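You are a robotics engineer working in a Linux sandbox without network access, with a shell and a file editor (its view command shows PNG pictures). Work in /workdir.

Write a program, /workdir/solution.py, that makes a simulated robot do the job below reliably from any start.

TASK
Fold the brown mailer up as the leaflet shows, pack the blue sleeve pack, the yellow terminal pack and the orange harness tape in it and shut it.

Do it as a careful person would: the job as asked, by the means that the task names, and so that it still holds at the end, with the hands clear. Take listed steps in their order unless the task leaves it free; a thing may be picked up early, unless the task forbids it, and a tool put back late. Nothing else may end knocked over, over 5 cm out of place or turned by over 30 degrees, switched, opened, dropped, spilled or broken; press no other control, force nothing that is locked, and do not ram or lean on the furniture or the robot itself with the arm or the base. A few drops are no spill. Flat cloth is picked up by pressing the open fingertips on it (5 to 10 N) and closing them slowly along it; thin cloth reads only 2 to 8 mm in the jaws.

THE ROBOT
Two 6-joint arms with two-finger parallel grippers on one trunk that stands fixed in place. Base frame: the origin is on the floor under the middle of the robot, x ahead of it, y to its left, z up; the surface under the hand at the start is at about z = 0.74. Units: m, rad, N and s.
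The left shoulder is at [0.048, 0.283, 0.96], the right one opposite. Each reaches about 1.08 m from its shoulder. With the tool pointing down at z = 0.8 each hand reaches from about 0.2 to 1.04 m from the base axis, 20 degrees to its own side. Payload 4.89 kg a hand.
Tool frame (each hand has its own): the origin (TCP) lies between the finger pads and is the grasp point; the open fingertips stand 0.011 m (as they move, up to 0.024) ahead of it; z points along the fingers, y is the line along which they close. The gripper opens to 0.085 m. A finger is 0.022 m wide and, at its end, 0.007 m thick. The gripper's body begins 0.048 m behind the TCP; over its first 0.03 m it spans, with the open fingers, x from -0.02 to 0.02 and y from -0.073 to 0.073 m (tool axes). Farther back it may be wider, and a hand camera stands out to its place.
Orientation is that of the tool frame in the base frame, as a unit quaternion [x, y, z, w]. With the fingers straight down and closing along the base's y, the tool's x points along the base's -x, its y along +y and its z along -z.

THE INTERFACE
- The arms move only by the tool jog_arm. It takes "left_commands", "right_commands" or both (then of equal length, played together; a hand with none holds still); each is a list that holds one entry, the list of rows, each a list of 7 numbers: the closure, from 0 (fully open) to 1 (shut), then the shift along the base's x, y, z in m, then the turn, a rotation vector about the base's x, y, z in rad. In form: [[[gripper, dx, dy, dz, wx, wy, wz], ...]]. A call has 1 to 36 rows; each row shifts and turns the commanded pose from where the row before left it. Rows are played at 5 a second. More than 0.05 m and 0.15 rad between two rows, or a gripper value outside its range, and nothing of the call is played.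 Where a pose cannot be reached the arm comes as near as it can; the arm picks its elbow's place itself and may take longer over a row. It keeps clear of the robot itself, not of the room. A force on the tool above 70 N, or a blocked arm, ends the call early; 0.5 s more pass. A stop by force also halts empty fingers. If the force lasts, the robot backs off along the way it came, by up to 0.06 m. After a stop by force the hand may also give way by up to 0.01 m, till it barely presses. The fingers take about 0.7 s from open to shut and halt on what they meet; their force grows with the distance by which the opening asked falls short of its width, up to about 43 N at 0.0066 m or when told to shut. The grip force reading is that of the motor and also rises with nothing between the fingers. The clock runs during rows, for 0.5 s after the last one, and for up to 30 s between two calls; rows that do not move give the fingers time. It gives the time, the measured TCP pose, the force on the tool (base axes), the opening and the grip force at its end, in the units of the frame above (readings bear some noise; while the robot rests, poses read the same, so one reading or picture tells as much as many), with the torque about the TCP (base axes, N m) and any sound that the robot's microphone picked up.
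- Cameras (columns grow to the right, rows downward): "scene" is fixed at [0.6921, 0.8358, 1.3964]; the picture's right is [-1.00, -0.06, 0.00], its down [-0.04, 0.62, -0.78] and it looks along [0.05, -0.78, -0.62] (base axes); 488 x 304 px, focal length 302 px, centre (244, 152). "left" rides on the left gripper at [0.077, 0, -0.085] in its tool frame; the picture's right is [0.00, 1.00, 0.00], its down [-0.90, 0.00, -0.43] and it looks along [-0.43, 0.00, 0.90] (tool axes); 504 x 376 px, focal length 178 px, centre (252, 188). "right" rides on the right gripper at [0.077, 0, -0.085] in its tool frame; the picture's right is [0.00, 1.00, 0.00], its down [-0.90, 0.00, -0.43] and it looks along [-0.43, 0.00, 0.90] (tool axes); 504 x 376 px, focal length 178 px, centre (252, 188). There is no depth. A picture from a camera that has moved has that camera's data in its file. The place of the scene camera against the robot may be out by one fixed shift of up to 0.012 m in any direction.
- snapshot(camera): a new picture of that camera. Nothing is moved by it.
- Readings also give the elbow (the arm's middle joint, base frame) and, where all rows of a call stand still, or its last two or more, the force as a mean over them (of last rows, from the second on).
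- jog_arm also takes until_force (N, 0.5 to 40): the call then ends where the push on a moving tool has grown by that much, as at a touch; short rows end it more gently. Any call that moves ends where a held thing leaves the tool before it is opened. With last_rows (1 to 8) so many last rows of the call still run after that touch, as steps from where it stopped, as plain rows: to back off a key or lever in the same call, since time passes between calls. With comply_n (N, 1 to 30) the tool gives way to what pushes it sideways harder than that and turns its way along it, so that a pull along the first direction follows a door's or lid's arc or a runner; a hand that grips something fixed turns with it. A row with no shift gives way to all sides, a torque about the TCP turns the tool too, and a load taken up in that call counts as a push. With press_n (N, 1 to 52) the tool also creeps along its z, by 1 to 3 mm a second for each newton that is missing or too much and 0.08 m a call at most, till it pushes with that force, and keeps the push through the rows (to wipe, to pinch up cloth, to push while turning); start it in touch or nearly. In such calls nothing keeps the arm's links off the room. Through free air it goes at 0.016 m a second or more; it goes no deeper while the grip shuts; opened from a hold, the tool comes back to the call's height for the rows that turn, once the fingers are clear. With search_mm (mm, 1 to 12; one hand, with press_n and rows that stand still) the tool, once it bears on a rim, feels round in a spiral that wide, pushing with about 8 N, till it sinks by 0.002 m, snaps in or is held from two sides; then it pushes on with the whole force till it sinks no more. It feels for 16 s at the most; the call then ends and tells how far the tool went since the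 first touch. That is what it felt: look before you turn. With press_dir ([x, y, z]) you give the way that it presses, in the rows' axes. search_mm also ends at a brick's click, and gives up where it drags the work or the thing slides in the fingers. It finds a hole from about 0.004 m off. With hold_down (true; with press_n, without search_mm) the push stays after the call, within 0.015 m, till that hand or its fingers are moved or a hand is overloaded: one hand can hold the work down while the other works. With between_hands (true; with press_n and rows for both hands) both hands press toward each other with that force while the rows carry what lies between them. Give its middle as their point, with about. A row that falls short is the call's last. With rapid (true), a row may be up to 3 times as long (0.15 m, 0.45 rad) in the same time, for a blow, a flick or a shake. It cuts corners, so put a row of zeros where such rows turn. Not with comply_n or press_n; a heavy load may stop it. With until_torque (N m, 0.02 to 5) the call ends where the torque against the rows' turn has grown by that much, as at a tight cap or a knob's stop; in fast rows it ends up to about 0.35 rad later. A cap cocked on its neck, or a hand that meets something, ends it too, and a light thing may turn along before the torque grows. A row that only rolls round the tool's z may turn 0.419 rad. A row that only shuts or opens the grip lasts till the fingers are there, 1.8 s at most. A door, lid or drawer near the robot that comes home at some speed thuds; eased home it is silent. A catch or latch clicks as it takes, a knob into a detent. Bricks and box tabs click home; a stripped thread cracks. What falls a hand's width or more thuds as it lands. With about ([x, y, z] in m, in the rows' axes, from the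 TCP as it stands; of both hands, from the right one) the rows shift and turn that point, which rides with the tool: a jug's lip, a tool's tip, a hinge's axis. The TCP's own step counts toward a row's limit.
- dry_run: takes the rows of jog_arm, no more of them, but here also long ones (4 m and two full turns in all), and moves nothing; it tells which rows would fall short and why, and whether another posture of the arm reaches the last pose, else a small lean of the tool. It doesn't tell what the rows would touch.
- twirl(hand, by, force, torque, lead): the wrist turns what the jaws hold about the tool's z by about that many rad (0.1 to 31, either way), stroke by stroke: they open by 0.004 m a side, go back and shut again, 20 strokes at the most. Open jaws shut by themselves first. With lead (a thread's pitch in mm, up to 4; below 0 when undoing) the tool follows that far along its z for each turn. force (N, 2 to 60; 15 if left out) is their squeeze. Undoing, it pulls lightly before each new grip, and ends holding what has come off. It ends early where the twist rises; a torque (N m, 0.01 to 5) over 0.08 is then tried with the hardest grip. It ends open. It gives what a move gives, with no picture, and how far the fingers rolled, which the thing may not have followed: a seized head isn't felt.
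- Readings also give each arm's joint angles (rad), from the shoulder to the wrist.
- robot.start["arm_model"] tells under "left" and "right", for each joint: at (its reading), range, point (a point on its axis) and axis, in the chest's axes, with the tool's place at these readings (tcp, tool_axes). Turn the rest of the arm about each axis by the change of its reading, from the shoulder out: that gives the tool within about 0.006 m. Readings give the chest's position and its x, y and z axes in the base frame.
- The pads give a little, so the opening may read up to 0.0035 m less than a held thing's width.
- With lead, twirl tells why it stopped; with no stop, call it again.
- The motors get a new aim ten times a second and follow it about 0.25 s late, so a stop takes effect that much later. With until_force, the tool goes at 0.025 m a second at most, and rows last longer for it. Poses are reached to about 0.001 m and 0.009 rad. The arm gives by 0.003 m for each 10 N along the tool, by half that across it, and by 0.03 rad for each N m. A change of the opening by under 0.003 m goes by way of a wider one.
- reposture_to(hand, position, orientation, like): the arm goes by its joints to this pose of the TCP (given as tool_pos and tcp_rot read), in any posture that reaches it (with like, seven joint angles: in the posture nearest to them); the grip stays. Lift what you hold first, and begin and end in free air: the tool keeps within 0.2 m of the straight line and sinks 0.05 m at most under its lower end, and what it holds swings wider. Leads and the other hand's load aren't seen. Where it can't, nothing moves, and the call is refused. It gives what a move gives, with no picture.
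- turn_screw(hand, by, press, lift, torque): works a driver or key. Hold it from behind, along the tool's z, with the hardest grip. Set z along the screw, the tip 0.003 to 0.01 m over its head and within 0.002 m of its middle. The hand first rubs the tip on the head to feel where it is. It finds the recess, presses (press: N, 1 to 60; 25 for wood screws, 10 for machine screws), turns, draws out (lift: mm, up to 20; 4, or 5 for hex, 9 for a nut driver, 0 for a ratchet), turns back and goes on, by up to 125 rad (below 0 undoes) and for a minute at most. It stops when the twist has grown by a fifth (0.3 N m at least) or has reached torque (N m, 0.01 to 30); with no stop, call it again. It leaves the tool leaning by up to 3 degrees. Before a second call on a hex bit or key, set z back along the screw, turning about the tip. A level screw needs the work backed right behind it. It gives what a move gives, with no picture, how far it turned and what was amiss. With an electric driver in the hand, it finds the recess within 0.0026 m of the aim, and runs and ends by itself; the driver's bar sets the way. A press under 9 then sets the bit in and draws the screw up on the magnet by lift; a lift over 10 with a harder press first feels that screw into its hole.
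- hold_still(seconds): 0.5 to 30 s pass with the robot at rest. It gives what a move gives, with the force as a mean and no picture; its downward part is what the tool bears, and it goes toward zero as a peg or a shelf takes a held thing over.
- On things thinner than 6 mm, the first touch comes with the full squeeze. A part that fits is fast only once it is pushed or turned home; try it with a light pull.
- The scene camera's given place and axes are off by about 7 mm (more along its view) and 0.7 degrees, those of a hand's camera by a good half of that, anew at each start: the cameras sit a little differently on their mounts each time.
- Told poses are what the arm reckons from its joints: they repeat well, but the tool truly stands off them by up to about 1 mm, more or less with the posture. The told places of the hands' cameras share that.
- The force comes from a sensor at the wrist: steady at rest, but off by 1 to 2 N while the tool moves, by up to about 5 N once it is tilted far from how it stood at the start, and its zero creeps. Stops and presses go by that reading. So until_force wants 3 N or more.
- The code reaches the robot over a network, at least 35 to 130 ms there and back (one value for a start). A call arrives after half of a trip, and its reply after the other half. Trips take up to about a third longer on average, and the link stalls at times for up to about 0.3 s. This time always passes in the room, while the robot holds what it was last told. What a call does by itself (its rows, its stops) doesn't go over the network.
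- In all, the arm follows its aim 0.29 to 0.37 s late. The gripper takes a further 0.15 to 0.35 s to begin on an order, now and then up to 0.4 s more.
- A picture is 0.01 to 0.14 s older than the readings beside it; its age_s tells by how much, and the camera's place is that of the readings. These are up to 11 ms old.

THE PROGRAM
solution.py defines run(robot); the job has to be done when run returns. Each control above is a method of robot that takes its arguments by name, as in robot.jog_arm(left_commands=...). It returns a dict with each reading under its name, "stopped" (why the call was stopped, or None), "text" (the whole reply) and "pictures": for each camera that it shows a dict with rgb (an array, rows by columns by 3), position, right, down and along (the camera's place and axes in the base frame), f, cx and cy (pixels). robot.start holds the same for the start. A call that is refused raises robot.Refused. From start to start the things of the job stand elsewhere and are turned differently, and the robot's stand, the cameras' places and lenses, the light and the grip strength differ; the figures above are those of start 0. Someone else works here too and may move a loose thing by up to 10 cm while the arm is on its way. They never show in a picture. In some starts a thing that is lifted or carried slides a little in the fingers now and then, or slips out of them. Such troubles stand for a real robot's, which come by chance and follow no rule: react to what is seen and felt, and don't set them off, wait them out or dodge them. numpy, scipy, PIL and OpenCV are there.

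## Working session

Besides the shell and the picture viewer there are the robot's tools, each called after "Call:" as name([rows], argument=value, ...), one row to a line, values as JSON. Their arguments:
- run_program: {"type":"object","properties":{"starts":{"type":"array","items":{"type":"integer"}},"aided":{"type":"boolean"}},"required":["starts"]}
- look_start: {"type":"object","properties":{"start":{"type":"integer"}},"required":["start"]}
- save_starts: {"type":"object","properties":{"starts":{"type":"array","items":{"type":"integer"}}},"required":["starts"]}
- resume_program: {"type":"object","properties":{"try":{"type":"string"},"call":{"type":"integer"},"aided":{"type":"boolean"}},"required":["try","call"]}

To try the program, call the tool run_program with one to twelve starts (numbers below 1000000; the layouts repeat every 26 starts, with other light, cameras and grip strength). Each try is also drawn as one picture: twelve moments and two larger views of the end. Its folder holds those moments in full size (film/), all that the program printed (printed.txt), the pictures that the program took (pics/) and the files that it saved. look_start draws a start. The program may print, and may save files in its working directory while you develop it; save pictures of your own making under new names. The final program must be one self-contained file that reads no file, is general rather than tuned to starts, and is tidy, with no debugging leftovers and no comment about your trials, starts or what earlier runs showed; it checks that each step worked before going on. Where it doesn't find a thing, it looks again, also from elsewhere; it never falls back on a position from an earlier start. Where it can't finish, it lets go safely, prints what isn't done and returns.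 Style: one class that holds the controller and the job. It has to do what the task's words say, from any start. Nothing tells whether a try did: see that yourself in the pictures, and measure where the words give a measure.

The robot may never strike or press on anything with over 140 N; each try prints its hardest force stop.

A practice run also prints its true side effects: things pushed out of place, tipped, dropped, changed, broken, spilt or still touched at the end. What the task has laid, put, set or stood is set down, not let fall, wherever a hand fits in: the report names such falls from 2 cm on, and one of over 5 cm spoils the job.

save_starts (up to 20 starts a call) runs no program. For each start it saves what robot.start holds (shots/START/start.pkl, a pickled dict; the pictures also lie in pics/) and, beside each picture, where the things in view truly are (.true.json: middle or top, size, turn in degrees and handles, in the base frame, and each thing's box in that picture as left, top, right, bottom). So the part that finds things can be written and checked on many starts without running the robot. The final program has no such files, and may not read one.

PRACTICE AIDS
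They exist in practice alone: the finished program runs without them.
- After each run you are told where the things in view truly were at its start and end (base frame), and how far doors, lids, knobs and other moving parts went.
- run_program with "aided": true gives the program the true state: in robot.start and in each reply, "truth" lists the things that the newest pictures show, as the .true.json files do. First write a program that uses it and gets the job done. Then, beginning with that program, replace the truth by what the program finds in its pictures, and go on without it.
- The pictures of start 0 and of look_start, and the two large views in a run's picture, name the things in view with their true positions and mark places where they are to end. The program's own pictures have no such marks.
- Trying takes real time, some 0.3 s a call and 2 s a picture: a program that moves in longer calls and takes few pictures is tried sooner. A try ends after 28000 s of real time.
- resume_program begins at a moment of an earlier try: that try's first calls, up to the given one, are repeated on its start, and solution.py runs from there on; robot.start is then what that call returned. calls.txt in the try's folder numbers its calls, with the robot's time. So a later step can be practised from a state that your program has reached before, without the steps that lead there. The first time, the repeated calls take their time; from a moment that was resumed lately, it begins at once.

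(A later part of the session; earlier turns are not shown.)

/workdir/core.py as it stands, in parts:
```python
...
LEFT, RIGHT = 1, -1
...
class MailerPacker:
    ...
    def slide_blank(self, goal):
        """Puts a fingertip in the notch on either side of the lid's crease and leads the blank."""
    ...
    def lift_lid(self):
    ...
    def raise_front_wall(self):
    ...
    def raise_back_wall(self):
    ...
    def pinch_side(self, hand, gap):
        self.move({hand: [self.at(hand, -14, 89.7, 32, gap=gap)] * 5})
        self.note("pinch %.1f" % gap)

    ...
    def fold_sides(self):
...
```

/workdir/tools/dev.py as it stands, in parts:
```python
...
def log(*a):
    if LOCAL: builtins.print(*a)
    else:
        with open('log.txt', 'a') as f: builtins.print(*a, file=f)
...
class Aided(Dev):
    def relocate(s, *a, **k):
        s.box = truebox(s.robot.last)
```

```bash
cd /workdir && ls && cat core.py && cat tools/dev.py && cat mk.sh f.sh
```

```text
core.py
f.sh
mk.sh
pics
runs
shots
solution.py
start0
t1.py
t2.py
tools
v
"""Folds a roll-end mailer, packs three things in it and shuts it.

Lengths are in mm and angles in degrees. The mailer's frame has its origin on the table under
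the middle of the floor panel, x toward the lid, y to the left and z up.
"""
from collections import namedtuple

import cv2
import numpy as np
from scipy.spatial.transform import Rotation

LEFT, RIGHT = 1, -1
NAME = {LEFT: "left", RIGHT: "right"}
OPEN = 85.0

Pose = namedtuple("Pose", "tip axes gap")  # middle of the fingertips, tool axes, opening


class Failed(Exception):
    """A step did not work and could not be mended."""


def sin(a):
    return np.sin(np.radians(a))


def cos(a):
    return np.cos(np.radians(a))


def wrapped(angle):
    return (angle + 180) % 360 - 180


def turn(axis, angle):
    return Rotation.from_rotvec(np.radians(angle) * np.asarray(axis, float)).as_matrix()


def yawed(angle):
    return turn((0, 0, 1), angle)


def tool_axes(lean=0.0, toward=0.0, roll=0.0):
    """Fingers down, rolled about the vertical, then the wrist leant toward a compass angle."""
    return turn((-sin(toward), cos(toward), 0), lean) @ yawed(roll) @ np.diag([-1.0, 1.0, -1.0])


def tip_length(gap):
    """How far the fingertips stand ahead of the TCP: the fingers swing on 57.5 mm links."""
    return np.sqrt(57.5 ** 2 - (gap / 2 - 5.6) ** 2) - 33.0


def tcp(pose):
    return pose.tip - pose.axes[:, 2] * tip_length(pose.gap)


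class MailerPacker:
    def __init__(self, robot):
        self.robot = robot
        self.reading = robot.start
        self.table_z = 740.0
        self.box = np.zeros(3)
        self.aim = {hand: self.measured(hand) for hand in NAME}
        self.pressing = set()

    # ---------------------------------------------------------------- moving

    def measured(self, hand):
        name = NAME[hand]
        axes = Rotation.from_quat(self.reading[name + "_tcp_rot"]).as_matrix()
        gap = float(np.clip(1000 * self.reading[name + "_grip_width"], 0, OPEN))
        return Pose(1000 * np.array(self.reading[name + "_tool_pos"]) + axes[:, 2] * tip_length(gap), axes, gap)

    def force(self, hand):
        return np.array(self.reading[NAME[hand] + "_force"])

    def resync(self, hand):
        """Takes the measured pose as the one that the next rows start from."""
        now, gap = self.measured(hand), self.aim[hand].gap
        tip = now.tip + now.axes[:, 2] * (tip_length(gap) - tip_length(now.gap))
        self.aim[hand] = Pose(tip, now.axes, gap)

    @staticmethod
    def row(a, b):
        shift = tcp(b) - tcp(a)
        spin = Rotation.from_matrix(b.axes @ a.axes.T).as_rotvec()
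        return [float(v) for v in (np.clip(1 - b.gap / OPEN, 0, 1), *(shift / 1000), *spin)]

    @staticmethod
    def between(a, b, part):
        spin = Rotation.from_matrix(b.axes @ a.axes.T).as_rotvec()
        axes = Rotation.from_rotvec(spin * part).as_matrix() @ a.axes
        return Pose(a.tip + (b.tip - a.tip) * part, axes, a.gap + (b.gap - a.gap) * part)

    def move(self, paths, step=35.0, slack=12.0, sync=True, **options):
        """Leads hands through their poses, leg by leg together; True if a touch stopped them."""
        legs = max(len(path) for path in paths.values())
        track = {hand: [self.aim[hand]] for hand in paths}
        for leg in range(legs):
            ends = {hand: (track[hand][-1], path[min(leg, len(path) - 1)]) for hand, path in paths.items()}
            count = 1
            for a, b in ends.values():
                spin = Rotation.from_matrix(b.axes @ a.axes.T).magnitude()
                need = max(np.linalg.norm(b.tip - a.tip) / step, spin / 0.14, abs(b.gap - a.gap) / 22)
                count = max(count, int(np.ceil(need)))
            for hand, (a, b) in ends.items():
                track[hand] += [self.between(a, b, (i + 1) / count) for i in range(count)]
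        for first in range(1, len(next(iter(track.values()))), 36):
            commands = {}
            for hand in track:
                poses = [self.aim[hand]] + track[hand][first:first + 36]
                commands[NAME[hand] + "_commands"] = [[self.row(a, b) for a, b in zip(poses, poses[1:])]]
                self.aim[hand] = poses[-1]
            self.reading = self.robot.jog_arm(**commands, **options)
            stopped = self.reading["stopped"]
            miss = {hand: np.linalg.norm(tcp(self.measured(hand)) - tcp(self.aim[hand])) for hand in track}
            for hand in track:
                if stopped or "press_n" in options or (sync and miss[hand] > 3 + 0.6 * np.linalg.norm(self.force(hand))):
                    self.resync(hand)
            if stopped and "until_force" in options:
                return True
            if stopped or (max(miss.values()) > slack and "press_n" not in options):
                raise Failed("an arm was stopped on its way (%s)" % (stopped or "out of reach"))
        return False

    def world(self, x, y, z):
        return yawed(self.box[2]) @ (x, y, z) + (self.box[0], self.box[1], self.table_z)

    def local(self, point):
        return yawed(-self.box[2]) @ (point - self.world(0, 0, 0))

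    def at(self, hand, x, y, z, lean=0.0, toward=90.0, roll=0.0, gap=0.0):
        """A pose in the mailer's frame, given for the left hand and mirrored for the right."""
        axes = yawed(self.box[2]) @ tool_axes(lean, hand * toward, hand * roll)
        return Pose(self.world(x, hand * y, z), axes, gap)

    def shifted(self, hand, x=0.0, y=0.0, z=0.0):
        return self.aim[hand]._replace(tip=self.aim[hand].tip + yawed(self.box[2]) @ (x, hand * y, z))

    def wait(self, seconds):
        self.reading = self.robot.hold_still(seconds=seconds)

    def aside(self, hand):
        return self.at(hand, -40, 250, 170, 20)

    def hold(self, hand, x, y, lean=25.0, toward=90.0, roll=0.0, newtons=25):
        """Pins the card to the table with the shut fingertips."""
        z = 3 + 11 * sin(lean)
        self.move({hand: [self.at(hand, x, y, z + 30, lean, toward, roll), self.at(hand, x, y, z + 5, lean, toward, roll)]})
        self.move({hand: [self.at(hand, x, y, z + 1, lean, toward, roll)] * 7}, press_n=newtons, press_dir=[0, 0, -1], hold_down=True)
        self.pressing.add(hand)
        self.note("hold")

    def unhold(self, hand):
        self.move({hand: [self.shifted(hand, z=35)]}, step=12, slack=40)
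        self.resync(hand)
        self.pressing.discard(hand)

    def note(self, what):
        pass

    # ---------------------------------------------------------------- placing the blank

    def slide_blank(self, goal):
        """Puts a fingertip in the notch on either side of the lid's crease and leads the blank."""
        side = 1 if cos((self.box[2] + goal[2]) / 2) > 0 else -1
        def notch(hand, y, z):
            tip = self.world(128 + (y - 124) / 5, side * hand * y, z)
            return Pose(tip, tool_axes(0, 0, 0.5 * wrapped(self.box[2] + 90 * (1 - side))), 0.0)
        self.move({hand: [notch(hand, 142, 100), notch(hand, 142, 8)] for hand in NAME})
        self.move({hand: [notch(hand, 142, 1)] * 8 for hand in NAME}, step=4, press_n=6)
        low = {hand: self.aim[hand].tip[2] - self.table_z for hand in NAME}
        self.note("touched")
        start, paths = self.box, {hand: [notch(hand, 133, low[hand]), notch(hand, 127, low[hand]), notch(hand, 122, low[hand])] for hand in NAME}
        for part in np.linspace(0, 1, 13)[1:]:
            self.box = start + (goal - start) * part
            for hand in NAME:
                paths[hand].append(notch(hand, 122, low[hand]))
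        self.move(paths, step=10, press_n=6)
        self.note("slid")
        self.move({hand: [notch(hand, 128, 4), notch(hand, 140, 100)] for hand in NAME}, step=20)

    # ---------------------------------------------------------------- folding

    def behind_lid(self, hand, angle, y=57.0):
        """Fingertips under the edge of the tuck flap, with the back wall raised by this angle."""
        off = 9 + 21 * max(cos(angle), 0) + 3 * max(-cos(angle), 0)
        x = 51.5 + 192 * cos(angle) + off * sin(angle)
        z = 1.5 + 192 * sin(angle) - off * cos(angle)
        return self.at(hand, x, y, max(z, 12), 52, 90, 0)

    def lift_lid(self):
        a, b = RIGHT, LEFT
        ready = self.behind_lid(b, 0, 100)
        self.move({a: [self.at(a, -105, 35, 100, 10), self.at(a, -105, 35, 12, 10)],
                   b: [ready._replace(tip=ready.tip + (0, 60, 80)), ready._replace(tip=ready.tip + (0, 60, 10))]})
        self.move({a: [self.at(a, -105, 35, -12, 10)]}, step=5)
        self.note("seesaw")
        self.move({b: [ready, self.behind_lid(b, 0)]}, step=15)
        self.move({a: [self.at(a, -105, 35, 15, 10)]}, step=6)
        self.move({a: [self.at(a, -60, 35, 50, 25, 110)]})
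        self.hold(a, 30, 5, 25, 110)
        self.move({b: [self.behind_lid(b, angle) for angle in (*range(10, 76, 5), *range(65, 14, -10))] + [self.behind_lid(b, 15, 170)]}, step=25)
        self.note("lid lifted")

    def at_front(self, hand, x, z, y=28.0):
        return self.at(hand, x, y, z, 42, 160, -20)

    def crease(self, hand, on_wall):
        for _ in range(3):
            self.move({hand: [on_wall(angle) for angle in (100, 115, 130, 140, 146, 150, 153)] + [on_wall(153)] * 12}, step=8, slack=20, sync=False)
            self.note("creased")
            self.move({hand: [on_wall(angle) for angle in (145, 130, 115, 100, 85, 70)]}, step=10)
            self.note("rest")

    def raise_front_wall(self):
        b = LEFT
        def on_wall(angle):
            off = np.interp(angle, (90, 135, 160), (10, 3, 6))
            return self.at_front(b, -51.5 - 54 * cos(angle) - off * sin(angle), 1.5 + 54 * sin(angle) - off * cos(angle))
        self.relocate()
        self.move({b: [self.at(b, 0, 200, 100, 40, 130, -20), self.at_front(b, -145, 80), self.at_front(b, -145, -30)]})
        self.move({b: [self.at_front(b, x, z) for x, z in ((-115, -30), (-115, -5), (-108, 15), (-90, 33))] + [on_wall(80)]}, step=7)
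        self.crease(b, on_wall)
        self.move({b: [self.at_front(b, -110, 80)]})
        self.note("front done")

    def raise_back_wall(self):
        a, b = RIGHT, LEFT
        def on_wall(angle):
            return self.at(b, 51.5 + 56 * cos(angle) + 4 * sin(angle), 0, 1.5 + 56 * sin(angle) - 4 * cos(angle), np.interp(angle, (85, 130), (45, 30)), 45, -110)
        self.unhold(a)
        self.relocate()
        self.move({a: [self.at(a, 10, 60, 60, 25, 90, -30), self.at(a, 15, 153, 50, 35, 90, -90)],
                   b: [self.at(b, -40, 200, 130, 40, 130, -20), self.behind_lid(b, 15, 190)]})
        self.hold(a, 15, 153, 35, 90, -90, 30)
        self.move({b: [self.behind_lid(b, angle) for angle in range(15, 131, 5)] + [on_wall(130)]}, step=18)
        self.crease(b, lambda angle: on_wall(max(angle, 85)))
        self.move({b: [self.at(b, 90, 40, 70, 45, 50, -110), self.at(b, 120, 220, 110, 40, 80, -90)]}, step=20)
        self.note("back done")
        self.unhold(a)
        self.relocate()
        self.move({a: [self.at(a, -20, 153, 80, 35, 90, -90), self.at(a, -20, 100, 80, 25), self.at(a, -10, 15, 50, 22)]})
        self.hold(a, -5, 10, 22)

    def fold_ears(self, b):
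        """Sweeps a fingertip round the crease of each ear on one side, low down by the floor."""
        def sweep(end, angle, radius=33.0, z=None):
            off = 12.0
            x = 54 - radius * sin(angle) + off * cos(angle)
            y = 90 + radius * cos(angle) + off * sin(angle)
            toward = 90 + end * np.interp(angle, (0, 90, 140), (-25, 0, 55))
            return self.at(b, end * x, y, z or 22, np.interp(angle, (0, 90, 140), (42, 30, 25)), toward, toward - 180)
        self.move({b: [self.at(b, -20, 230, 110, 40, 100, -80), self.at(b, -110, 190, 60, 40, 110, -70), sweep(-1, -35, 60), sweep(-1, -30)]})
        self.move({b: [sweep(-1, angle) for angle in range(-20, 141, 10)]}, step=8)
        self.wait(1)
        self.note("front ear")
        self.move({b: [sweep(-1, 110, 36), sweep(-1, 80, 40), sweep(-1, 40, 60), sweep(1, 10, 80), sweep(1, -30, 70), sweep(1, -30)]}, step=15)
        self.note("behind")
        self.move({b: [sweep(1, angle) for angle in range(-20, 141, 10)]}, step=8)
        self.wait(1)
        self.note("back ear")
        self.move({b: [sweep(1, 110, 36), sweep(1, 80, 40), sweep(1, 40, 70)]}, step=15)
        self.note("ears done")

    def raise_side(self, b):
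        def under(angle, x):
            off = 9 + 17 * max(cos(angle), 0) ** 2
            return self.at(b, x, 93.2 + 52 * cos(angle) + off * sin(angle), 1.5 + 52 * sin(angle) - off * cos(angle) - 12 * sin(angle), 52, 160, -20)
        self.move({b: [self.at(b, -90, 160, 60, 52, 160, -20), under(-3, -90), under(-3, -45)]}, step=25)
        self.note("under side")
        self.move({b: [under(angle, np.interp(angle, (35, 60), (-45, -32))) for angle in range(3, 88, 6)]}, step=8)
        self.note("side up")
        self.move({b: [under(70, -32), under(50, -36), under(35, -45), under(35, -100)]}, step=15)
        self.note("side released")

    def roll_side(self, b):
        def straddle(y, z, lean, gap):
            """The inner finger's tip at y, z."""
            return self.at(b, -14, y + gap / 2 * cos(lean), z - gap / 2 * sin(lean), lean, 90, 0, gap)
        def backed(z, lean, gap, y=96.0):
            """The outer finger's tip against the outer wall."""
            return self.at(b, -14, y - gap / 2 * cos(lean), z + gap / 2 * sin(lean), lean, 90, 0, gap)
        start = straddle(225, 70, 35, 54)
        self.move({b: [self.at(b, -100, 260, 70, 35, 110, 0, 54), self.at(b, -8, 270, 60, 35, 90, 0, 54), start]})
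        self.note("outside")
        rise = [straddle(102 + 122 * cos(a), 122 * sin(a), 35, 54) for a in range(40, 91, 5)]
        over = [straddle(93 + 50 * cos(a) + 9 * sin(a), 73 + 50 * sin(a) - 3 * cos(a), 35 - (a - 90) / 9, 54) for a in range(100, 181, 10)]
        self.move({b: rise}, step=12)
        self.note("risen")
        self.move({b: over}, step=10)
        self.note("over")
        self.move({b: [backed(50, 12, 50), backed(44, 0, 44), backed(36, 0, 34), backed(32, 0, 24, 95), backed(32, 0, 16, 94.5)]}, step=3)
        self.note("down")

    def pinch_side(self, hand, gap):
        self.move({hand: [self.at(hand, -14, 89.7, 32, gap=gap)] * 5})
        self.note("pinch %.1f" % gap)

    def swap_hold(self, hand):
        other = -hand
        self.unhold(other)
        self.move({other: [self.at(other, -20, 20, 120, 25), self.aside(other)], hand: [self.shifted(hand, z=100), self.aside(hand)]})
        self.relocate()
        self.move({hand: [self.at(hand, -20, 20, 120, 22)]})
        self.hold(hand, -5, 10, 22)

    def fold_sides(self):
        self.fold_ears(LEFT)
        self.swap_hold(LEFT)
        self.fold_ears(RIGHT)
        self.raise_side(RIGHT)
        self.swap_hold(RIGHT)
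        self.raise_side(LEFT)
        self.roll_side(LEFT)


import pickle, builtins
np.set_printoptions(precision=1, suppress=True, linewidth=200)
LOCAL = DRY = False
def log(*a):
    if LOCAL: builtins.print(*a)
    else:
        with open('log.txt', 'a') as f: builtins.print(*a, file=f)
PIV = {'': ('centre', 0, 0), ' left outer wall': ('pivot', 0, 93.2), ' right outer wall': ('pivot', 0, -93.2), ' front wall': ('pivot', -51.5, 0), ' back wall': ('pivot', 51.5, 0)}
def things(r):
    t = r.get('truth') or []
    return {a['name']: a for a in (t['things'] if isinstance(t, dict) else t)}
def truebox(r):
    T = things(r); A = []; B = []
    if 'brown mailer' not in T: return None
    for n, (k, x, y) in PIV.items():
        if 'brown mailer' + n in T: A.append(complex(x, y)); B.append(1000 * complex(*T['brown mailer' + n][k][:2]))
    A = np.array(A); B = np.array(B); r = np.sum((B - B.mean()) * np.conj(A - A.mean())) + 4000 * np.exp(1j * np.radians(T['brown mailer']['yaw'] + 90)); r /= abs(r); c = B.mean() - r * A.mean()
    return np.array([c.real, c.imag, np.degrees(np.angle(r))])
class Spy:
    def __init__(s, r): s.r = r; s.n = 0; s.start = r.start; s.Refused = r.Refused; s.last = r.start; s.read = r.start
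    def __getattr__(s, k):
        def call(**kw):
            if DRY and k == 'jog_arm':
                s.n += 1; log('   dry', s.r.dry_run(**{a: b for a, b in kw.items() if 'commands' in a})['text'][:600])
            s.n += 1; r = getattr(s.r, k)(**kw); s.last = r
            if 'chest axes' in r['text']:
                s.read = r
                extra = [l for l in r['text'].split('\n') if l.strip() and not l.startswith(('left_', 'right_', 'chest', 't:', 'left joints', 'right joints'))]
                if extra: log('   >> %d' % s.n, ' | '.join(extra).replace("the force on the tool changed by as much as was asked; the commanded pose now lies on the row's line, as far along as the tool got", 'touch')[:300])
            for key in r:
                if key not in s.start and not key.startswith(('left', 'right', 'taken', 'truth', 'stopped')): log('   >> %d' % s.n, key, r[key])
            if k == 'snapshot':
                pickle.dump((r['pictures'][kw['camera']], {a: b for a, b in s.read.items() if a not in ('pictures', 'truth')}, r.get('truth')), open('p%03d_%s.pkl' % (s.n, kw['camera']), 'wb'))
            return r
        return call
class Dev(MailerPacker):
    snaps = {}; fine = ()
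    def __init__(s, robot):
        s.raw = robot
        super().__init__(Spy(robot))
    def note(s, what):
        if not LOCAL:
            for c in s.snaps.get(what, ()): s.robot.snapshot(camera=c)
        T = things(s.robot.last); m = T.get('brown mailer'); tb = truebox(s.robot.last)
        ab = lambda n: ''.join(w[0] for w in n.split()[2:])
        f = lambda v: ','.join('%.0f' % x for x in v)
        log(f'[{s.robot.n}] {what}:', *[f'{NAME[h][0].upper()}({f(s.local(s.measured(h).tip))} g{s.measured(h).gap:.1f} F{f(s.force(h))})' for h in NAME],
            ' '.join(f"{ab(n)}={t['now']:.{1 if ab(n) in s.fine else 0}f}" for n, t in sorted(T.items()) if abs(t.get('now', 0)) > 1.5), '| d', '%.1f,%.1f,%.1f' % tuple(tb - s.box) if m else '', 't%d' % m['tilt'] if m and m['tilt'] else '')
        if LOCAL: log(s.raw.report()); s.raw.shot(what)
    def move(s, paths, *a, **k):
        r = None
        try: r = super().move(paths, *a, **k)
        finally:
          for h in paths:
            m = s.measured(h); e = tcp(m) - tcp(paths[h][-1]); w = np.degrees(Rotation.from_matrix(m.axes @ paths[h][-1].axes.T).magnitude())
            if (np.linalg.norm(e) > 2.5 or w > 1.2) and not r and 'press_n' not in k and h not in s.pressing: log(f'   !! {s.robot.n} {NAME[h]} off', e, '%.1f deg' % w, s.force(h), np.degrees(s.reading[NAME[h] + '_joint angles']).round())
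        return r
class Aided(Dev):
    def relocate(s, *a, **k):
        s.box = truebox(s.robot.last)
#!/bin/bash
# mk.sh  (stdin = run function)
cd /workdir; cat core.py tools/dev.py - > solution.py; python3 -c "import ast;ast.parse(open('solution.py').read())"
#!/bin/bash
sed -e 's/floor\/[LR] pad. [0-9]*,* *//g' -e 's/ g0.0//g' -e 's/-0\b/0/g' | grep -v '^ *| *$' | cut -c1-${1:-230}
```

```bash
cd /workdir && cat tools/mock.py && cat t1.py t2.py && cat tools/rect.py tools/mont.py tools/loc.py
```

```text
"""Rough local stand-in for the robot and the mailer, for drafting moves."""
import numpy as np, mujoco, cv2, pickle
from scipy.spatial.transform import Rotation as Rot
from scipy.spatial import ConvexHull
rad=np.radians
H=('left','right')
def mir(P): return [(x,-y) for x,y in P]
def sym(P): return P+mir(P)
EAR=[(54.5,90),(54.5,135.5),(104,135.5),(120,110),(120,90)]
WING=[(126,82),(127,92),(131,103),(138,114),(150,127),(168,141),(193,141),(215,82)]
PAN={'front wall':(None,(-51.5,0),(0,1,0),sym([(-51.5,90),(-122,90)]),180),
 'back wall':(None,(51.5,0),(0,-1,0),sym([(51.5,90),(122.3,90)]),180),
 'lid':('back wall',(122.3,0),(0,-1,0),sym([(122.3,82),(221.9,82)]),164),
 'tuck flap':('lid',(221.9,0),(0,-1,0),sym([(221.9,77),(268,77),(280,71),(286,58)]),154)}
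for n,s in (('left',1),('right',-1)):
    f=(lambda P:P) if s>0 else mir
    PAN[n+' front ear']=('front wall',(-88,90*s),(s,0,0),f([(-x,y) for x,y in EAR]),66)
    PAN[n+' back ear']=('back wall',(88,90*s),(s,0,0),f(EAR),66)
    PAN[n+' lid wing']=('lid',(170,82*s),(s,0,0),f(WING),89)
    PAN[n+' outer wall']=(None,(0,93.2*s),(s,0,0),f([(-52,93.2),(52,93.2),(52,164.4),(-52,164.4)]),104)
    PAN[n+' wall top']=(n+' outer wall',(0,164.4*s),(s,0,0),f([(-48.5,164.4),(48.5,164.4),(48.5,171.2),(-48.5,171.2)]),50)
    PAN[n+' inner wall']=(n+' wall top',(0,171.2*s),(s,0,0),f([(-48.5,171.2),(48.5,171.2),(45,239.5),(-45,239.5)]),50)
def v(*a): return ' '.join('%.5f'%(x/1000) for x in a)
def xml(box,edge,items):
    A=''
    def kids(par,o):
        nonlocal A; out=''
        for n,(p,piv,ax,P,L) in PAN.items():
            if p!=par: continue
            A+=f'<mesh name="{n}" vertex="{" ".join(v(x-piv[0],y-piv[1],z) for x,y in P for z in (-1.5,1.5))}"/>'
            hi=100 if ('top' in n or 'inner' in n) else 178
            out+=f'<body name="{n}" pos="{v(piv[0]-o[0],piv[1]-o[1],0)}"><joint name="{n}" axis="{ax[0]} {ax[1]} {ax[2]}" range="-120 {hi}" damping="{0.00004*L}" armature="0.00004" frictionloss="{0.018*L/180}" solimpfriction="0.99 0.999 0.001"/><geom name="{n}" class="c" type="mesh" mesh="{n}"/>{kids(n,piv)}</body>'
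        return out
    B=f'<body name="floor" pos="{box[0]} {box[1]} 0.7415" euler="0 0 {np.degrees(box[2])}"><freejoint/><geom name="floor" class="c" type="box" size="{v(51.5,93.2,1.5)}"/>{kids(None,(0,0))}</body>'
    G=E=X=''
    for h in H:
        F=''
        for k,e in (('a',0),('b',180)):
            F+=f'''<body euler="0 0 {e}" gravcomp="1"><body pos="{v(0,13.2,-77.5)}" gravcomp="1"><joint name="{h}{k}1" axis="1 0 0" armature="0.002" damping="0.1"/><geom name="{h} link{k}" class="g{h}" type="box" pos="{v(0,18.5,22)}" euler="-40.06 0 0" size="{v(19,5,31)}"/>
            <body pos="{v(0,37,44)}" gravcomp="1"><joint name="{h}{k}2" axis="-1 0 0" armature="0.002"/><geom name="{h} pad{k}" class="g{h}" type="box" pos="{v(0,-5.4,25.8)}" size="{v(11,2.25,18.75)}"/><geom name="{h} foll{k}" class="g{h}" type="box" pos="{v(0,0.7,15)}" size="{v(7,3.8,23.5)}"/><geom name="{h} heel{k}" class="g{h}" type="box" pos="{v(0,9,-3.2)}" euler="-20 0 0" size="{v(13.5,15,5.5)}"/></body></body>
            <body pos="{v(0,30.6,-83.5)}" gravcomp="1"><joint name="{h}{k}3" axis="1 0 0" armature="0.002"/><geom size="0.004" contype="0" conaffinity="0"/><body pos="{v(0,31.5,-4.1)}" gravcomp="1"><geom name="{h} knuckle{k}" class="g{h}" type="box" pos="{v(0,3,23.8)}" euler="-7.3 0 0" size="{v(13.5,5.5,29)}"/></body></body></body>'''
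            for j in '123':
                if k+j!='a1': E+=f'<joint joint1="{h}{k}{j}" joint2="{h}a1" solref="0.003 1" solimp="0.99 0.999 0.001"/>'
        G+=f'''<body name="{h}" gravcomp="1"><freejoint name="{h}"/><inertial pos="0 0 0" mass="1" diaginertia="0.004 0.004 0.004"/>{F}
        <geom name="{h} palm" class="g{h}" type="box" pos="{v(0,0,-78)}" size="{v(20,30,25)}"/><geom name="{h} body" class="g{h}" type="cylinder" pos="{v(0,0,-195)}" size="{v(39,95)}"/>
        <geom name="{h} plug" class="g{h}" type="box" pos="{v(-40,0,-102)}" size="{v(14,15,18)}"/><geom name="{h} cam" class="g{h}" type="box" pos="{v(83,0,-98)}" euler="0 -25.5 0" size="{v(12,15,12)}"/><geom name="{h} stalk" class="g{h}" type="box" pos="{v(55,0,-114)}" euler="0 -25.5 0" size="{v(20,5,4)}"/></body>'''
        X+=f'<position name="{h}" joint="{h}a1" kp="80" forcerange="-4.5 4.5"/>'
    I=''
    for i,(p,sz) in enumerate(items): I+=f'<body pos="{box[0]+p[0]/1000} {box[1]+p[1]/1000} {0.74+p[2]/1000}"><freejoint/><geom name="item{i}" type="box" size="{v(*sz)}" mass="0.025" rgba="0.2 0.3 0.9 1" friction="0.45"/></body>'
    return f'''<mujoco><option timestep="0.001" integrator="implicitfast" cone="elliptic" impratio="10"/>
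    <default><geom solref="0.003 1" solimp="0.95 0.99 0.001" contype="1" conaffinity="7" friction="0.45"/><default class="c"><geom density="170" rgba="0.72 0.55 0.35 1"/></default>
    <default class="gleft"><geom contype="2" conaffinity="5" priority="1" friction="0.56" rgba="0.3 0.3 0.35 1" density="500"/></default><default class="gright"><geom contype="4" conaffinity="3" priority="1" friction="0.56" rgba="0.3 0.4 0.3 1" density="500"/></default></default>
    <asset>{A}</asset><worldbody><geom name="table" type="box" pos="{edge+0.3} 0 0.7275" size="0.3 0.6 0.0125" rgba="0.85 0.85 0.85 1"/>{B}{G}{I}</worldbody><equality>{E}</equality><actuator>{X}</actuator></mujoco>'''
class Arm:
    def __init__(s,m):
        k=[0,1,3,4,5,6]; s.at=np.array(m['at'])[k]; s.pt=np.array(m['point'])[k]+[0,0,0.96]; s.ax=np.array(m['axis'])[k]; s.rng=np.array(m['range'])[k]
        s.tcp=np.array(m['tcp'])+[0,0,0.96]; s.R=np.array(m['tool_axes']).T; s.q=s.at.copy()
    def fk(s,q):
        R=np.eye(3);t=np.zeros(3);P=[];A=[]; Qs=Rot.from_rotvec(s.ax*(q-s.at)[:,None]).as_matrix()
        for i in range(6):
            P.append(R@s.pt[i]+t);A.append(R@s.ax[i]); t=t+R@(s.pt[i]-Qs[i]@s.pt[i]); R=R@Qs[i]
        return R@s.tcp+t,R@s.R,np.array(P),np.array(A)
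    def ik(s,p,R):
        q=s.q
        for i in range(30):
            a,Q,P,A=s.fk(q); e=np.r_[p-a,0.3*Rot.from_matrix(R@Q.T).as_rotvec()]
            J=np.vstack([np.cross(A,a-P).T,0.3*A.T])
            if np.linalg.norm(e)<2e-4: break
            q=np.clip(q+np.linalg.solve(J.T@J+1e-5*np.eye(6),J.T@e).clip(-.3,.3),s.rng[:,0],s.rng[:,1])
        s.step=np.abs(q-s.q).max(); s.q=q; s.err=np.linalg.norm(e); s.sv=np.linalg.svd(J)[1][-1]
        W=a-Q[:,2]*.242; u=(W-P[4])/.1
        seg=[(P[1],P[2]+P[1]-P[0],.06),(P[2],P[3],.045),(P[3]+(P[3]-P[4])*.2,P[4],.042),(P[4]-u*.035,W,.042),(W-Q[:,2]*.03,a-Q[:,2]*.12,.042)]
        s.sph=np.array([[*(x+(y-x)*t),r] for x,y,r in seg for t in np.linspace(0,1,8)]+[[*(a+Q@o),r] for o,r in (([.083,0,-.098],.02),([0,.05,-.06],.02),([0,-.05,-.06],.02),([0,0,-.03],.025))])
class Mock:
    class Refused(Exception): pass
    def __init__(s,box=(0.62,0,0),edge=0.59,items=(),stiff=1.0):
        s.m=m=mujoco.MjModel.from_xml_string(xml(box,edge,items)); s.d=d=mujoco.MjData(m); s.edge=edge; s.stiff=stiff
        st=pickle.load(open('/workdir/shots/0/start.pkl','rb')); s.arm={h:Arm(st['arm_model'][h]) for h in H}
        s.cmd={h:[np.array(st[h+'_tool_pos']),Rot.from_quat(st[h+'_tcp_rot']).as_matrix(),0.] for h in H}
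        s.bid={h:m.body(h).id for h in H}; s.dof={h:m.joint(h).dofadr[0] for h in H}
        for h in H: s.place(h,*s.cmd[h][:2])
        s.j=np.array([m.joint(n).id for n in PAN]); s.qa=m.jnt_qposadr[s.j]; s.L=np.array([p[4] for p in PAN.values()])/180; s.qmax=np.full(len(PAN),8.)
        s.F={h:np.zeros(3) for h in H}; s.lock=set(); s.touch={}; s.kin={}; s.frames=[]; s.rec=None; s.hold={}; s.t=0
        s.crease(); mujoco.mj_forward(m,d); s.start=s.reply(None); s.start['arm_model']=st['arm_model']
    def place(s,h,p,R):
        a=s.m.joint(h).qposadr[0]; s.d.qpos[a:a+3]=p; s.d.qpos[a+3:a+7]=np.roll(Rot.from_matrix(R).as_quat(),1)
    def preset(s,**kw):
        for i,n in enumerate(PAN):
            k=''.join(w[0] for w in n.split())
            if k in kw: s.d.qpos[s.qa[i]]=rad(kw[k][0]); s.qmax[i]=kw[k][1]
        s.crease(); mujoco.mj_forward(s.m,s.d); s.start.update(s.reply(None))
    def crease(s):
        q=np.degrees(s.d.qpos[s.qa]); s.qmax=np.maximum(s.qmax,q)
        q0=np.interp(s.qmax,[8,27,58,88,126,147,180],[0,9,24,38,62,83,104]); M=np.interp(s.qmax,[8,25,58,88,105],[.2,.27,.22,.17,.145])*s.L*s.stiff
        k=M/rad(s.qmax-q0); names=list(PAN)
        for n in H:
            i=[names.index(n+x) for x in (' outer wall',' wall top',' inner wall')]
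            if n not in s.lock and abs(q[i[0]]-90)<4 and q[i].sum()>267: s.lock.add(n)
            if n in s.lock: q0[i]=90; k[i]=3
        if 'walls' in s.lock: q0[:2]=90; k[:2]=5
        s.m.qpos_spring[s.qa]=rad(q0); s.m.jnt_stiffness[s.j]=k
    def steps(s,aim,n):
        d=s.d; e=np.zeros(3); w=np.zeros(3)
        Q={h:np.roll(Rot.from_matrix(aim[h][1]).as_quat(),1) for h in H}
        for i in range(n):
            for h in H:
                b=s.bid[h]; a=s.dof[h]; R=d.xmat[b].reshape(3,3); x=aim[h][0]+aim[h][3]*(i+1-n)/n-d.xpos[b]
                f=5000*x-2000*R[:,2]*(R[:,2]@x)-120*(d.qvel[a:a+3]-aim[h][3]/(n*.002))
                mujoco.mju_subQuat(e,Q[h],d.xquat[b])
                d.xfrc_applied[b,:3]=f; d.xfrc_applied[b,3:]=R@(33*e-0.7*d.qvel[a+3:a+6]); s.F[h]+=0.03*(-f-s.F[h])
            mujoco.mj_step(s.m,d,2)
        for i,h in enumerate(H): d.ctrl[i]+=np.clip(0.699-np.arcsin((37-42.7*aim[h][2]-(3 if aim[h][2]>.999 else 0))/57.5)-d.ctrl[i],-.025,.025)
        s.crease(); s.t+=n*.002
    def note(s):
        f=np.zeros(6)
        for i,c in enumerate(s.d.contact):
            a,b=sorted([s.m.geom(c.geom1).name,s.m.geom(c.geom2).name]); mujoco.mj_contactForce(s.m,s.d,i,f)
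            grip=max(s.m.geom_contype[c.geom1],s.m.geom_contype[c.geom2])>1
            if f[0]>0.1 and (grip or ('table' not in (a,b) and 'floor' not in (a,b))): s.touch[a+'/'+b]=max(s.touch.get(a+'/'+b,0),f[0])
        def lo(k,x): s.kin[k]=min(s.kin.get(k,1e9),x)
        for h in H:
            A=s.arm[h]; A.ik(*s.cmd[h][:2]); lo(h[0]+'sv',A.sv*1000); lo(h[0]+'lim',np.degrees(np.abs(A.rng-A.q[:,None]).min())); lo(h[0]+'z',1000*(A.sph[8:32,2]-A.sph[8:32,3]).min()-740)
            lo(h[0]+'plate',1000*(np.hypot((A.sph[8:,0]-.145).clip(0),(A.sph[8:,2]-.797).clip(0))-A.sph[8:,3]).min())
            if A.err>1e-3: lo(h+' UNREACHED',-A.err*1000)
        a,b=s.arm['left'].sph,s.arm['right'].sph
        lo('gap',1000*(np.linalg.norm(a[:,None,:3]-b[None,:,:3],axis=2)-a[:,None,3]-b[None,:,3]).min())
        if s.rec and s.t>=s.rec[0]: s.shot('%.1f'%s.t); s.rec[0]=s.t+s.rec[1]
    def jog_arm(s,left_commands=None,right_commands=None,until_force=None,press_n=None,press_dir=None,hold_down=False):
        C={h:np.array(c[0]) for h,c in zip(H,(left_commands,right_commands)) if c}; n=len(next(iter(C.values()))); stop=None
        for c in C.values(): assert len(c)==n<=36 and np.linalg.norm(c[:,1:4],axis=1).max()<=.05 and np.linalg.norm(c[:,4:],axis=1).max()<=.15 and 0<=c[:,0].min() and c[:,0].max()<=1
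        F0={h:s.F[h].copy() for h in H}
        for i in range(n+2):
            k=10
            if until_force and i<n: k=max(10,int(max(np.linalg.norm(c[i,1:4]) for c in C.values())/.0005))
            for j in range(k):
                aim={}
                for h in H:
                    c=s.cmd[h]; dp=np.zeros(3)
                    if h in C and i<n and not stop:
                        r=C[h][i]; dp=r[1:4]/k; c[1]=Rot.from_rotvec(r[4:]/k).as_matrix()@c[1]; c[2]=r[0]
                        if press_n:
                            u=np.array(press_dir,float) if press_dir is not None else c[1][:,2]; dp=dp+u*np.clip(press_n+s.F[h]@u,-15,15)*.002*.02
                        if until_force and np.linalg.norm(dp)>0 and np.linalg.norm(s.F[h]-F0[h])>until_force: stop='stopped (%s hand): touch'%h
                    c[0]=c[0]+dp; aim[h]=c+[dp]
                s.steps(aim,10)
            s.note()
            if stop: break
        return s.reply(stop)
    def hold_still(s,seconds): return s.jog_arm(left_commands=[[[s.cmd['left'][2],0,0,0,0,0,0]]])
    def reply(s,stop):
        d=s.d; r={'stopped':stop,'text':'chest axes','t':s.t,'pictures':{},'chest position':[0,0,.96],'chest axes':np.eye(3).tolist()}
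        for h in H:
            b=s.bid[h]; r[h+'_tool_pos']=d.xpos[b].copy(); r[h+'_tcp_rot']=np.roll(d.xquat[b],-1); r[h+'_force']=s.F[h].copy(); r[h+'_joint angles']=np.insert(s.arm[h].q,2,0)
            r[h+'_grip_width']=max(0,(57.5*np.sin(0.699-d.joint(h+'a1').qpos[0])+5.55)*.002)
        f=d.body('floor'); R=f.xmat.reshape(3,3)
        r['truth']=[{'name':'brown mailer','centre':f.xpos.copy(),'yaw':round(np.degrees(np.arctan2(R[1,0],R[0,0]))-90,1),'tilt':round(np.degrees(np.arccos(min(1,R[2,2]))))}]+[{'name':'brown mailer '+n,'now':np.degrees(d.qpos[a]),'pivot':d.body(n).xpos.copy(),'centre':d.body(n).xipos.copy()} for n,a in zip(PAN,s.qa)]
        return r
    def report(s):
        o='      '+' '.join(f'{k}={x:.0f}' for k,x in s.kin.items() if x<{'sv':60,'lim':15,'z':40,'ap':25,'plate':40}.get(k[1:],0))+' | '+', '.join(f'{k.replace("left","L").replace("right","R")} {x:.0f}' for k,x in s.touch.items()); s.kin={}; s.touch={}; return o
    views=[(200,25)]
    def shot(s,label):
        s.frames.append(np.vstack([s.draw(az,el,label) for az,el in s.views]))
    def draw(s,az,el,label,W=390,Hh=300,sc=850):
        m,d=s.m,s.d; e=np.array([np.cos(rad(az))*np.cos(rad(el)),np.sin(rad(az))*np.cos(rad(el)),np.sin(rad(el))]); r=np.cross([0,0,1],e); r/=np.linalg.norm(r); V=np.array([r,np.cross(r,e),e])
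        c=np.array([*d.body('floor').xpos[:2],0.85]); im=np.full((Hh,W,3),255,np.uint8); Z=np.full((Hh,W),-1e9); yy,xx=np.mgrid[:Hh,:W]
            t=m.geom_type[g]; z=m.geom_size[g]
            if t==6: P=np.array([[a,b,k] for a in(-1,1) for b in(-1,1) for k in(-1,1)])*z
            elif t==5: P=np.array([[z[0]*np.cos(a),z[0]*np.sin(a),k*z[1]] for a in np.arange(12)*np.pi/6 for k in(-1,1)])
            elif t==7: i=m.geom_dataid[g]; P=m.mesh_vert[m.mesh_vertadr[i]:][:m.mesh_vertnum[i]]
            else: continue
            P=(P@d.geom_xmat[g].reshape(3,3).T+d.geom_xpos[g]-c)@V.T*sc+[W/2,Hh/2,0]; hull=ConvexHull(P)
            for tri,q in zip(hull.simplices,hull.equations):
                if q[2]<0.02: continue
                k=np.zeros((Hh,W),np.uint8); cv2.fillConvexPoly(k,np.round(P[tri,:2]).astype(np.int32),1); y,x=np.nonzero(k)
                dz=np.clip(-(q[0]*x+q[1]*y+q[3])/q[2],P[tri,2].min(),P[tri,2].max()); ok=dz>Z[y,x]; Z[y[ok],x[ok]]=dz[ok]
                im[y[ok],x[ok]]=np.clip(m.geom_rgba[g][2::-1]*255*(0.75+0.45*(q[:3]@[0.45,-0.6,0.65]))*(0.92+0.06*(g%3)),0,255)
        im[(np.abs(cv2.Laplacian(Z.clip(-999),-1))>6)]=0
        cv2.putText(im,label,(3,14),0,0.5,(0,0,255)); return im
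    def save(s,f,cols=5):
        F=s.frames+[s.frames[0]*0]*(-len(s.frames)%cols); cv2.imwrite(f,np.vstack([np.hstack(F[i:i+cols]) for i in range(0,len(F),cols)]))
exec(open('/workdir/tools/loc.py').read())
r=Mock(box=(0.70,0,0),edge=.675); j=Aided(r); j.relocate(); t=time.time()
try:
    j.lift_lid(); j.raise_front_wall(); j.raise_back_wall(); j.fold_ears(LEFT)
except Failed as e: print(e)
r.frames=r.frames[-15:]
r.save('v/a.png'); print(time.time()-t,r.t)
exec(open('/workdir/tools/loc.py').read())
r=Mock(box=(0.58,0,0),edge=.55); j=Aided(r); j.relocate()
def ev(p):
    A=r.arm['left']; A.q=A.at.copy()
    for i in range(3): A.ik((p.tip-p.axes[:,2]*tip_length(p.gap))/1000,p.axes)
    return round(1000*(np.hypot((A.sph[8:,0]-.145).clip(0),(A.sph[8:,2]-.797).clip(0))-A.sph[8:,3]).min()),np.degrees(A.q).round()
print('ref',ev(j.at(LEFT,-127,8,3,50,165,-15)))
for lean,tw,z in ((50,165,-14),(40,165,-30),(45,150,-28),(50,140,-28),(45,180,-25),(42,180,-30)):
    print(lean,tw,ev(j.at(LEFT,-135,28,z,lean,tw,tw-180)))
import json,pickle,numpy as np,cv2
def truth(s):
    T={}
    for c in ['scene','left','right']:
        for t in json.load(open(f'/workdir/shots/{s}/pics/000_{c}.true.json'))['things']: T[t['name']]=t
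    return T
REF={'left inner wall':(0,205.8),'right inner wall':(0,-205.8),'left front ear':(-85.5,112.7),'right front ear':(-85.5,-112.7),'left back ear':(85.4,112.7),'right back ear':(85.4,-112.7),'left lid wing':(171.3,108),'right lid wing':(171.3,-108),'left wall top':(0,167.7),'right wall top':(0,-167.7),'left outer wall':(0,128.9),'right outer wall':(0,-128.9),'':(0,0),'front wall':(-86.8,0),'back wall':(86.7,0)}
def boxpose(T):
    A=[];B=[]
    for n,p in REF.items():
        k=('brown mailer '+n).strip()
        if k in T: A.append(complex(*p)/1000);B.append(complex(*T[k]['centre'][:2]))
    A=np.array(A);B=np.array(B); r=np.sum((B-B.mean())*np.conj(A-A.mean())); r/=abs(r); c=B.mean()-r*A.mean()
    return np.array([c.real,c.imag,np.angle(r)])
def proj(p,P):
    d=P-p['position']; z=d@p['along']
    return np.stack([p['cx']+p['f']*(d@p['right'])/z,p['cy']+p['f']*(d@p['down'])/z],-1)
def rect(p,pose,x0,x1,y0,y1,res,z=0.743):
    X,Y=np.meshgrid(np.arange(x0,x1,res),np.arange(y0,y1,res),indexing='ij')
    c,s=np.cos(pose[2]),np.sin(pose[2])
    P=np.stack([pose[0]+c*X-s*Y,pose[1]+s*X+c*Y,X*0+z],-1)
    uv=proj(p,P).astype(np.float32)-0.5
    return cv2.remap(p['rgb'],uv[...,0],uv[...,1],cv2.INTER_CUBIC)
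import sys,cv2,numpy as np,pickle,os
# usage: mont.py out cols scale rot files...
out,cols,sc,rot=sys.argv[1],int(sys.argv[2]),float(sys.argv[3]),int(sys.argv[4])
ims=[]
for f in sys.argv[5:]:
    im=pickle.load(open(f,'rb'))[0]['rgb'][...,::-1].copy() if f.endswith('pkl') else cv2.imread(f)
    if rot: im=im[::-1,::-1].copy()
    im=cv2.resize(im,None,fx=sc,fy=sc,interpolation=cv2.INTER_CUBIC if sc>1 else cv2.INTER_AREA)
    cv2.putText(im,os.path.basename(f)[:-4],(3,14),0,0.5,(0,255,255),1); ims.append(im)
H=max(i.shape[0] for i in ims);W=max(i.shape[1] for i in ims)
ims=[cv2.copyMakeBorder(i,0,H-i.shape[0],0,W-i.shape[1],0) for i in ims]
while len(ims)%cols: ims.append(ims[0]*0)
cv2.imwrite(out,np.vstack([np.hstack(ims[i:i+cols]) for i in range(0,len(ims),cols)]))
import sys,time; sys.path.insert(0,'/workdir/tools')
from mock import Mock
exec(open('/workdir/core.py').read()+open('/workdir/tools/dev.py').read()); LOCAL=True
```

```bash
cd /workdir && sed -i 's/self.hold(a, 30, 5, 25, 110)/self.hold(a, 33, 5, 25, 110)/' core.py && ./mk.sh <<'E'
def run(robot):
    j=Aided(robot); j.relocate(); j.fine=('low','lwt','liw','row','rwt','riw')
    j.snaps={'down':('scene','left'),'ears done':('scene',)}
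    try:
        j.slide_blank(np.array([590.,-21,0])); j.relocate()
        j.lift_lid(); j.raise_front_wall(); j.raise_back_wall(); j.fold_sides()
        j.pinch_side(LEFT,8)
    except Failed as e: log('FAILED',e)
E
```

```text
(no output)
```

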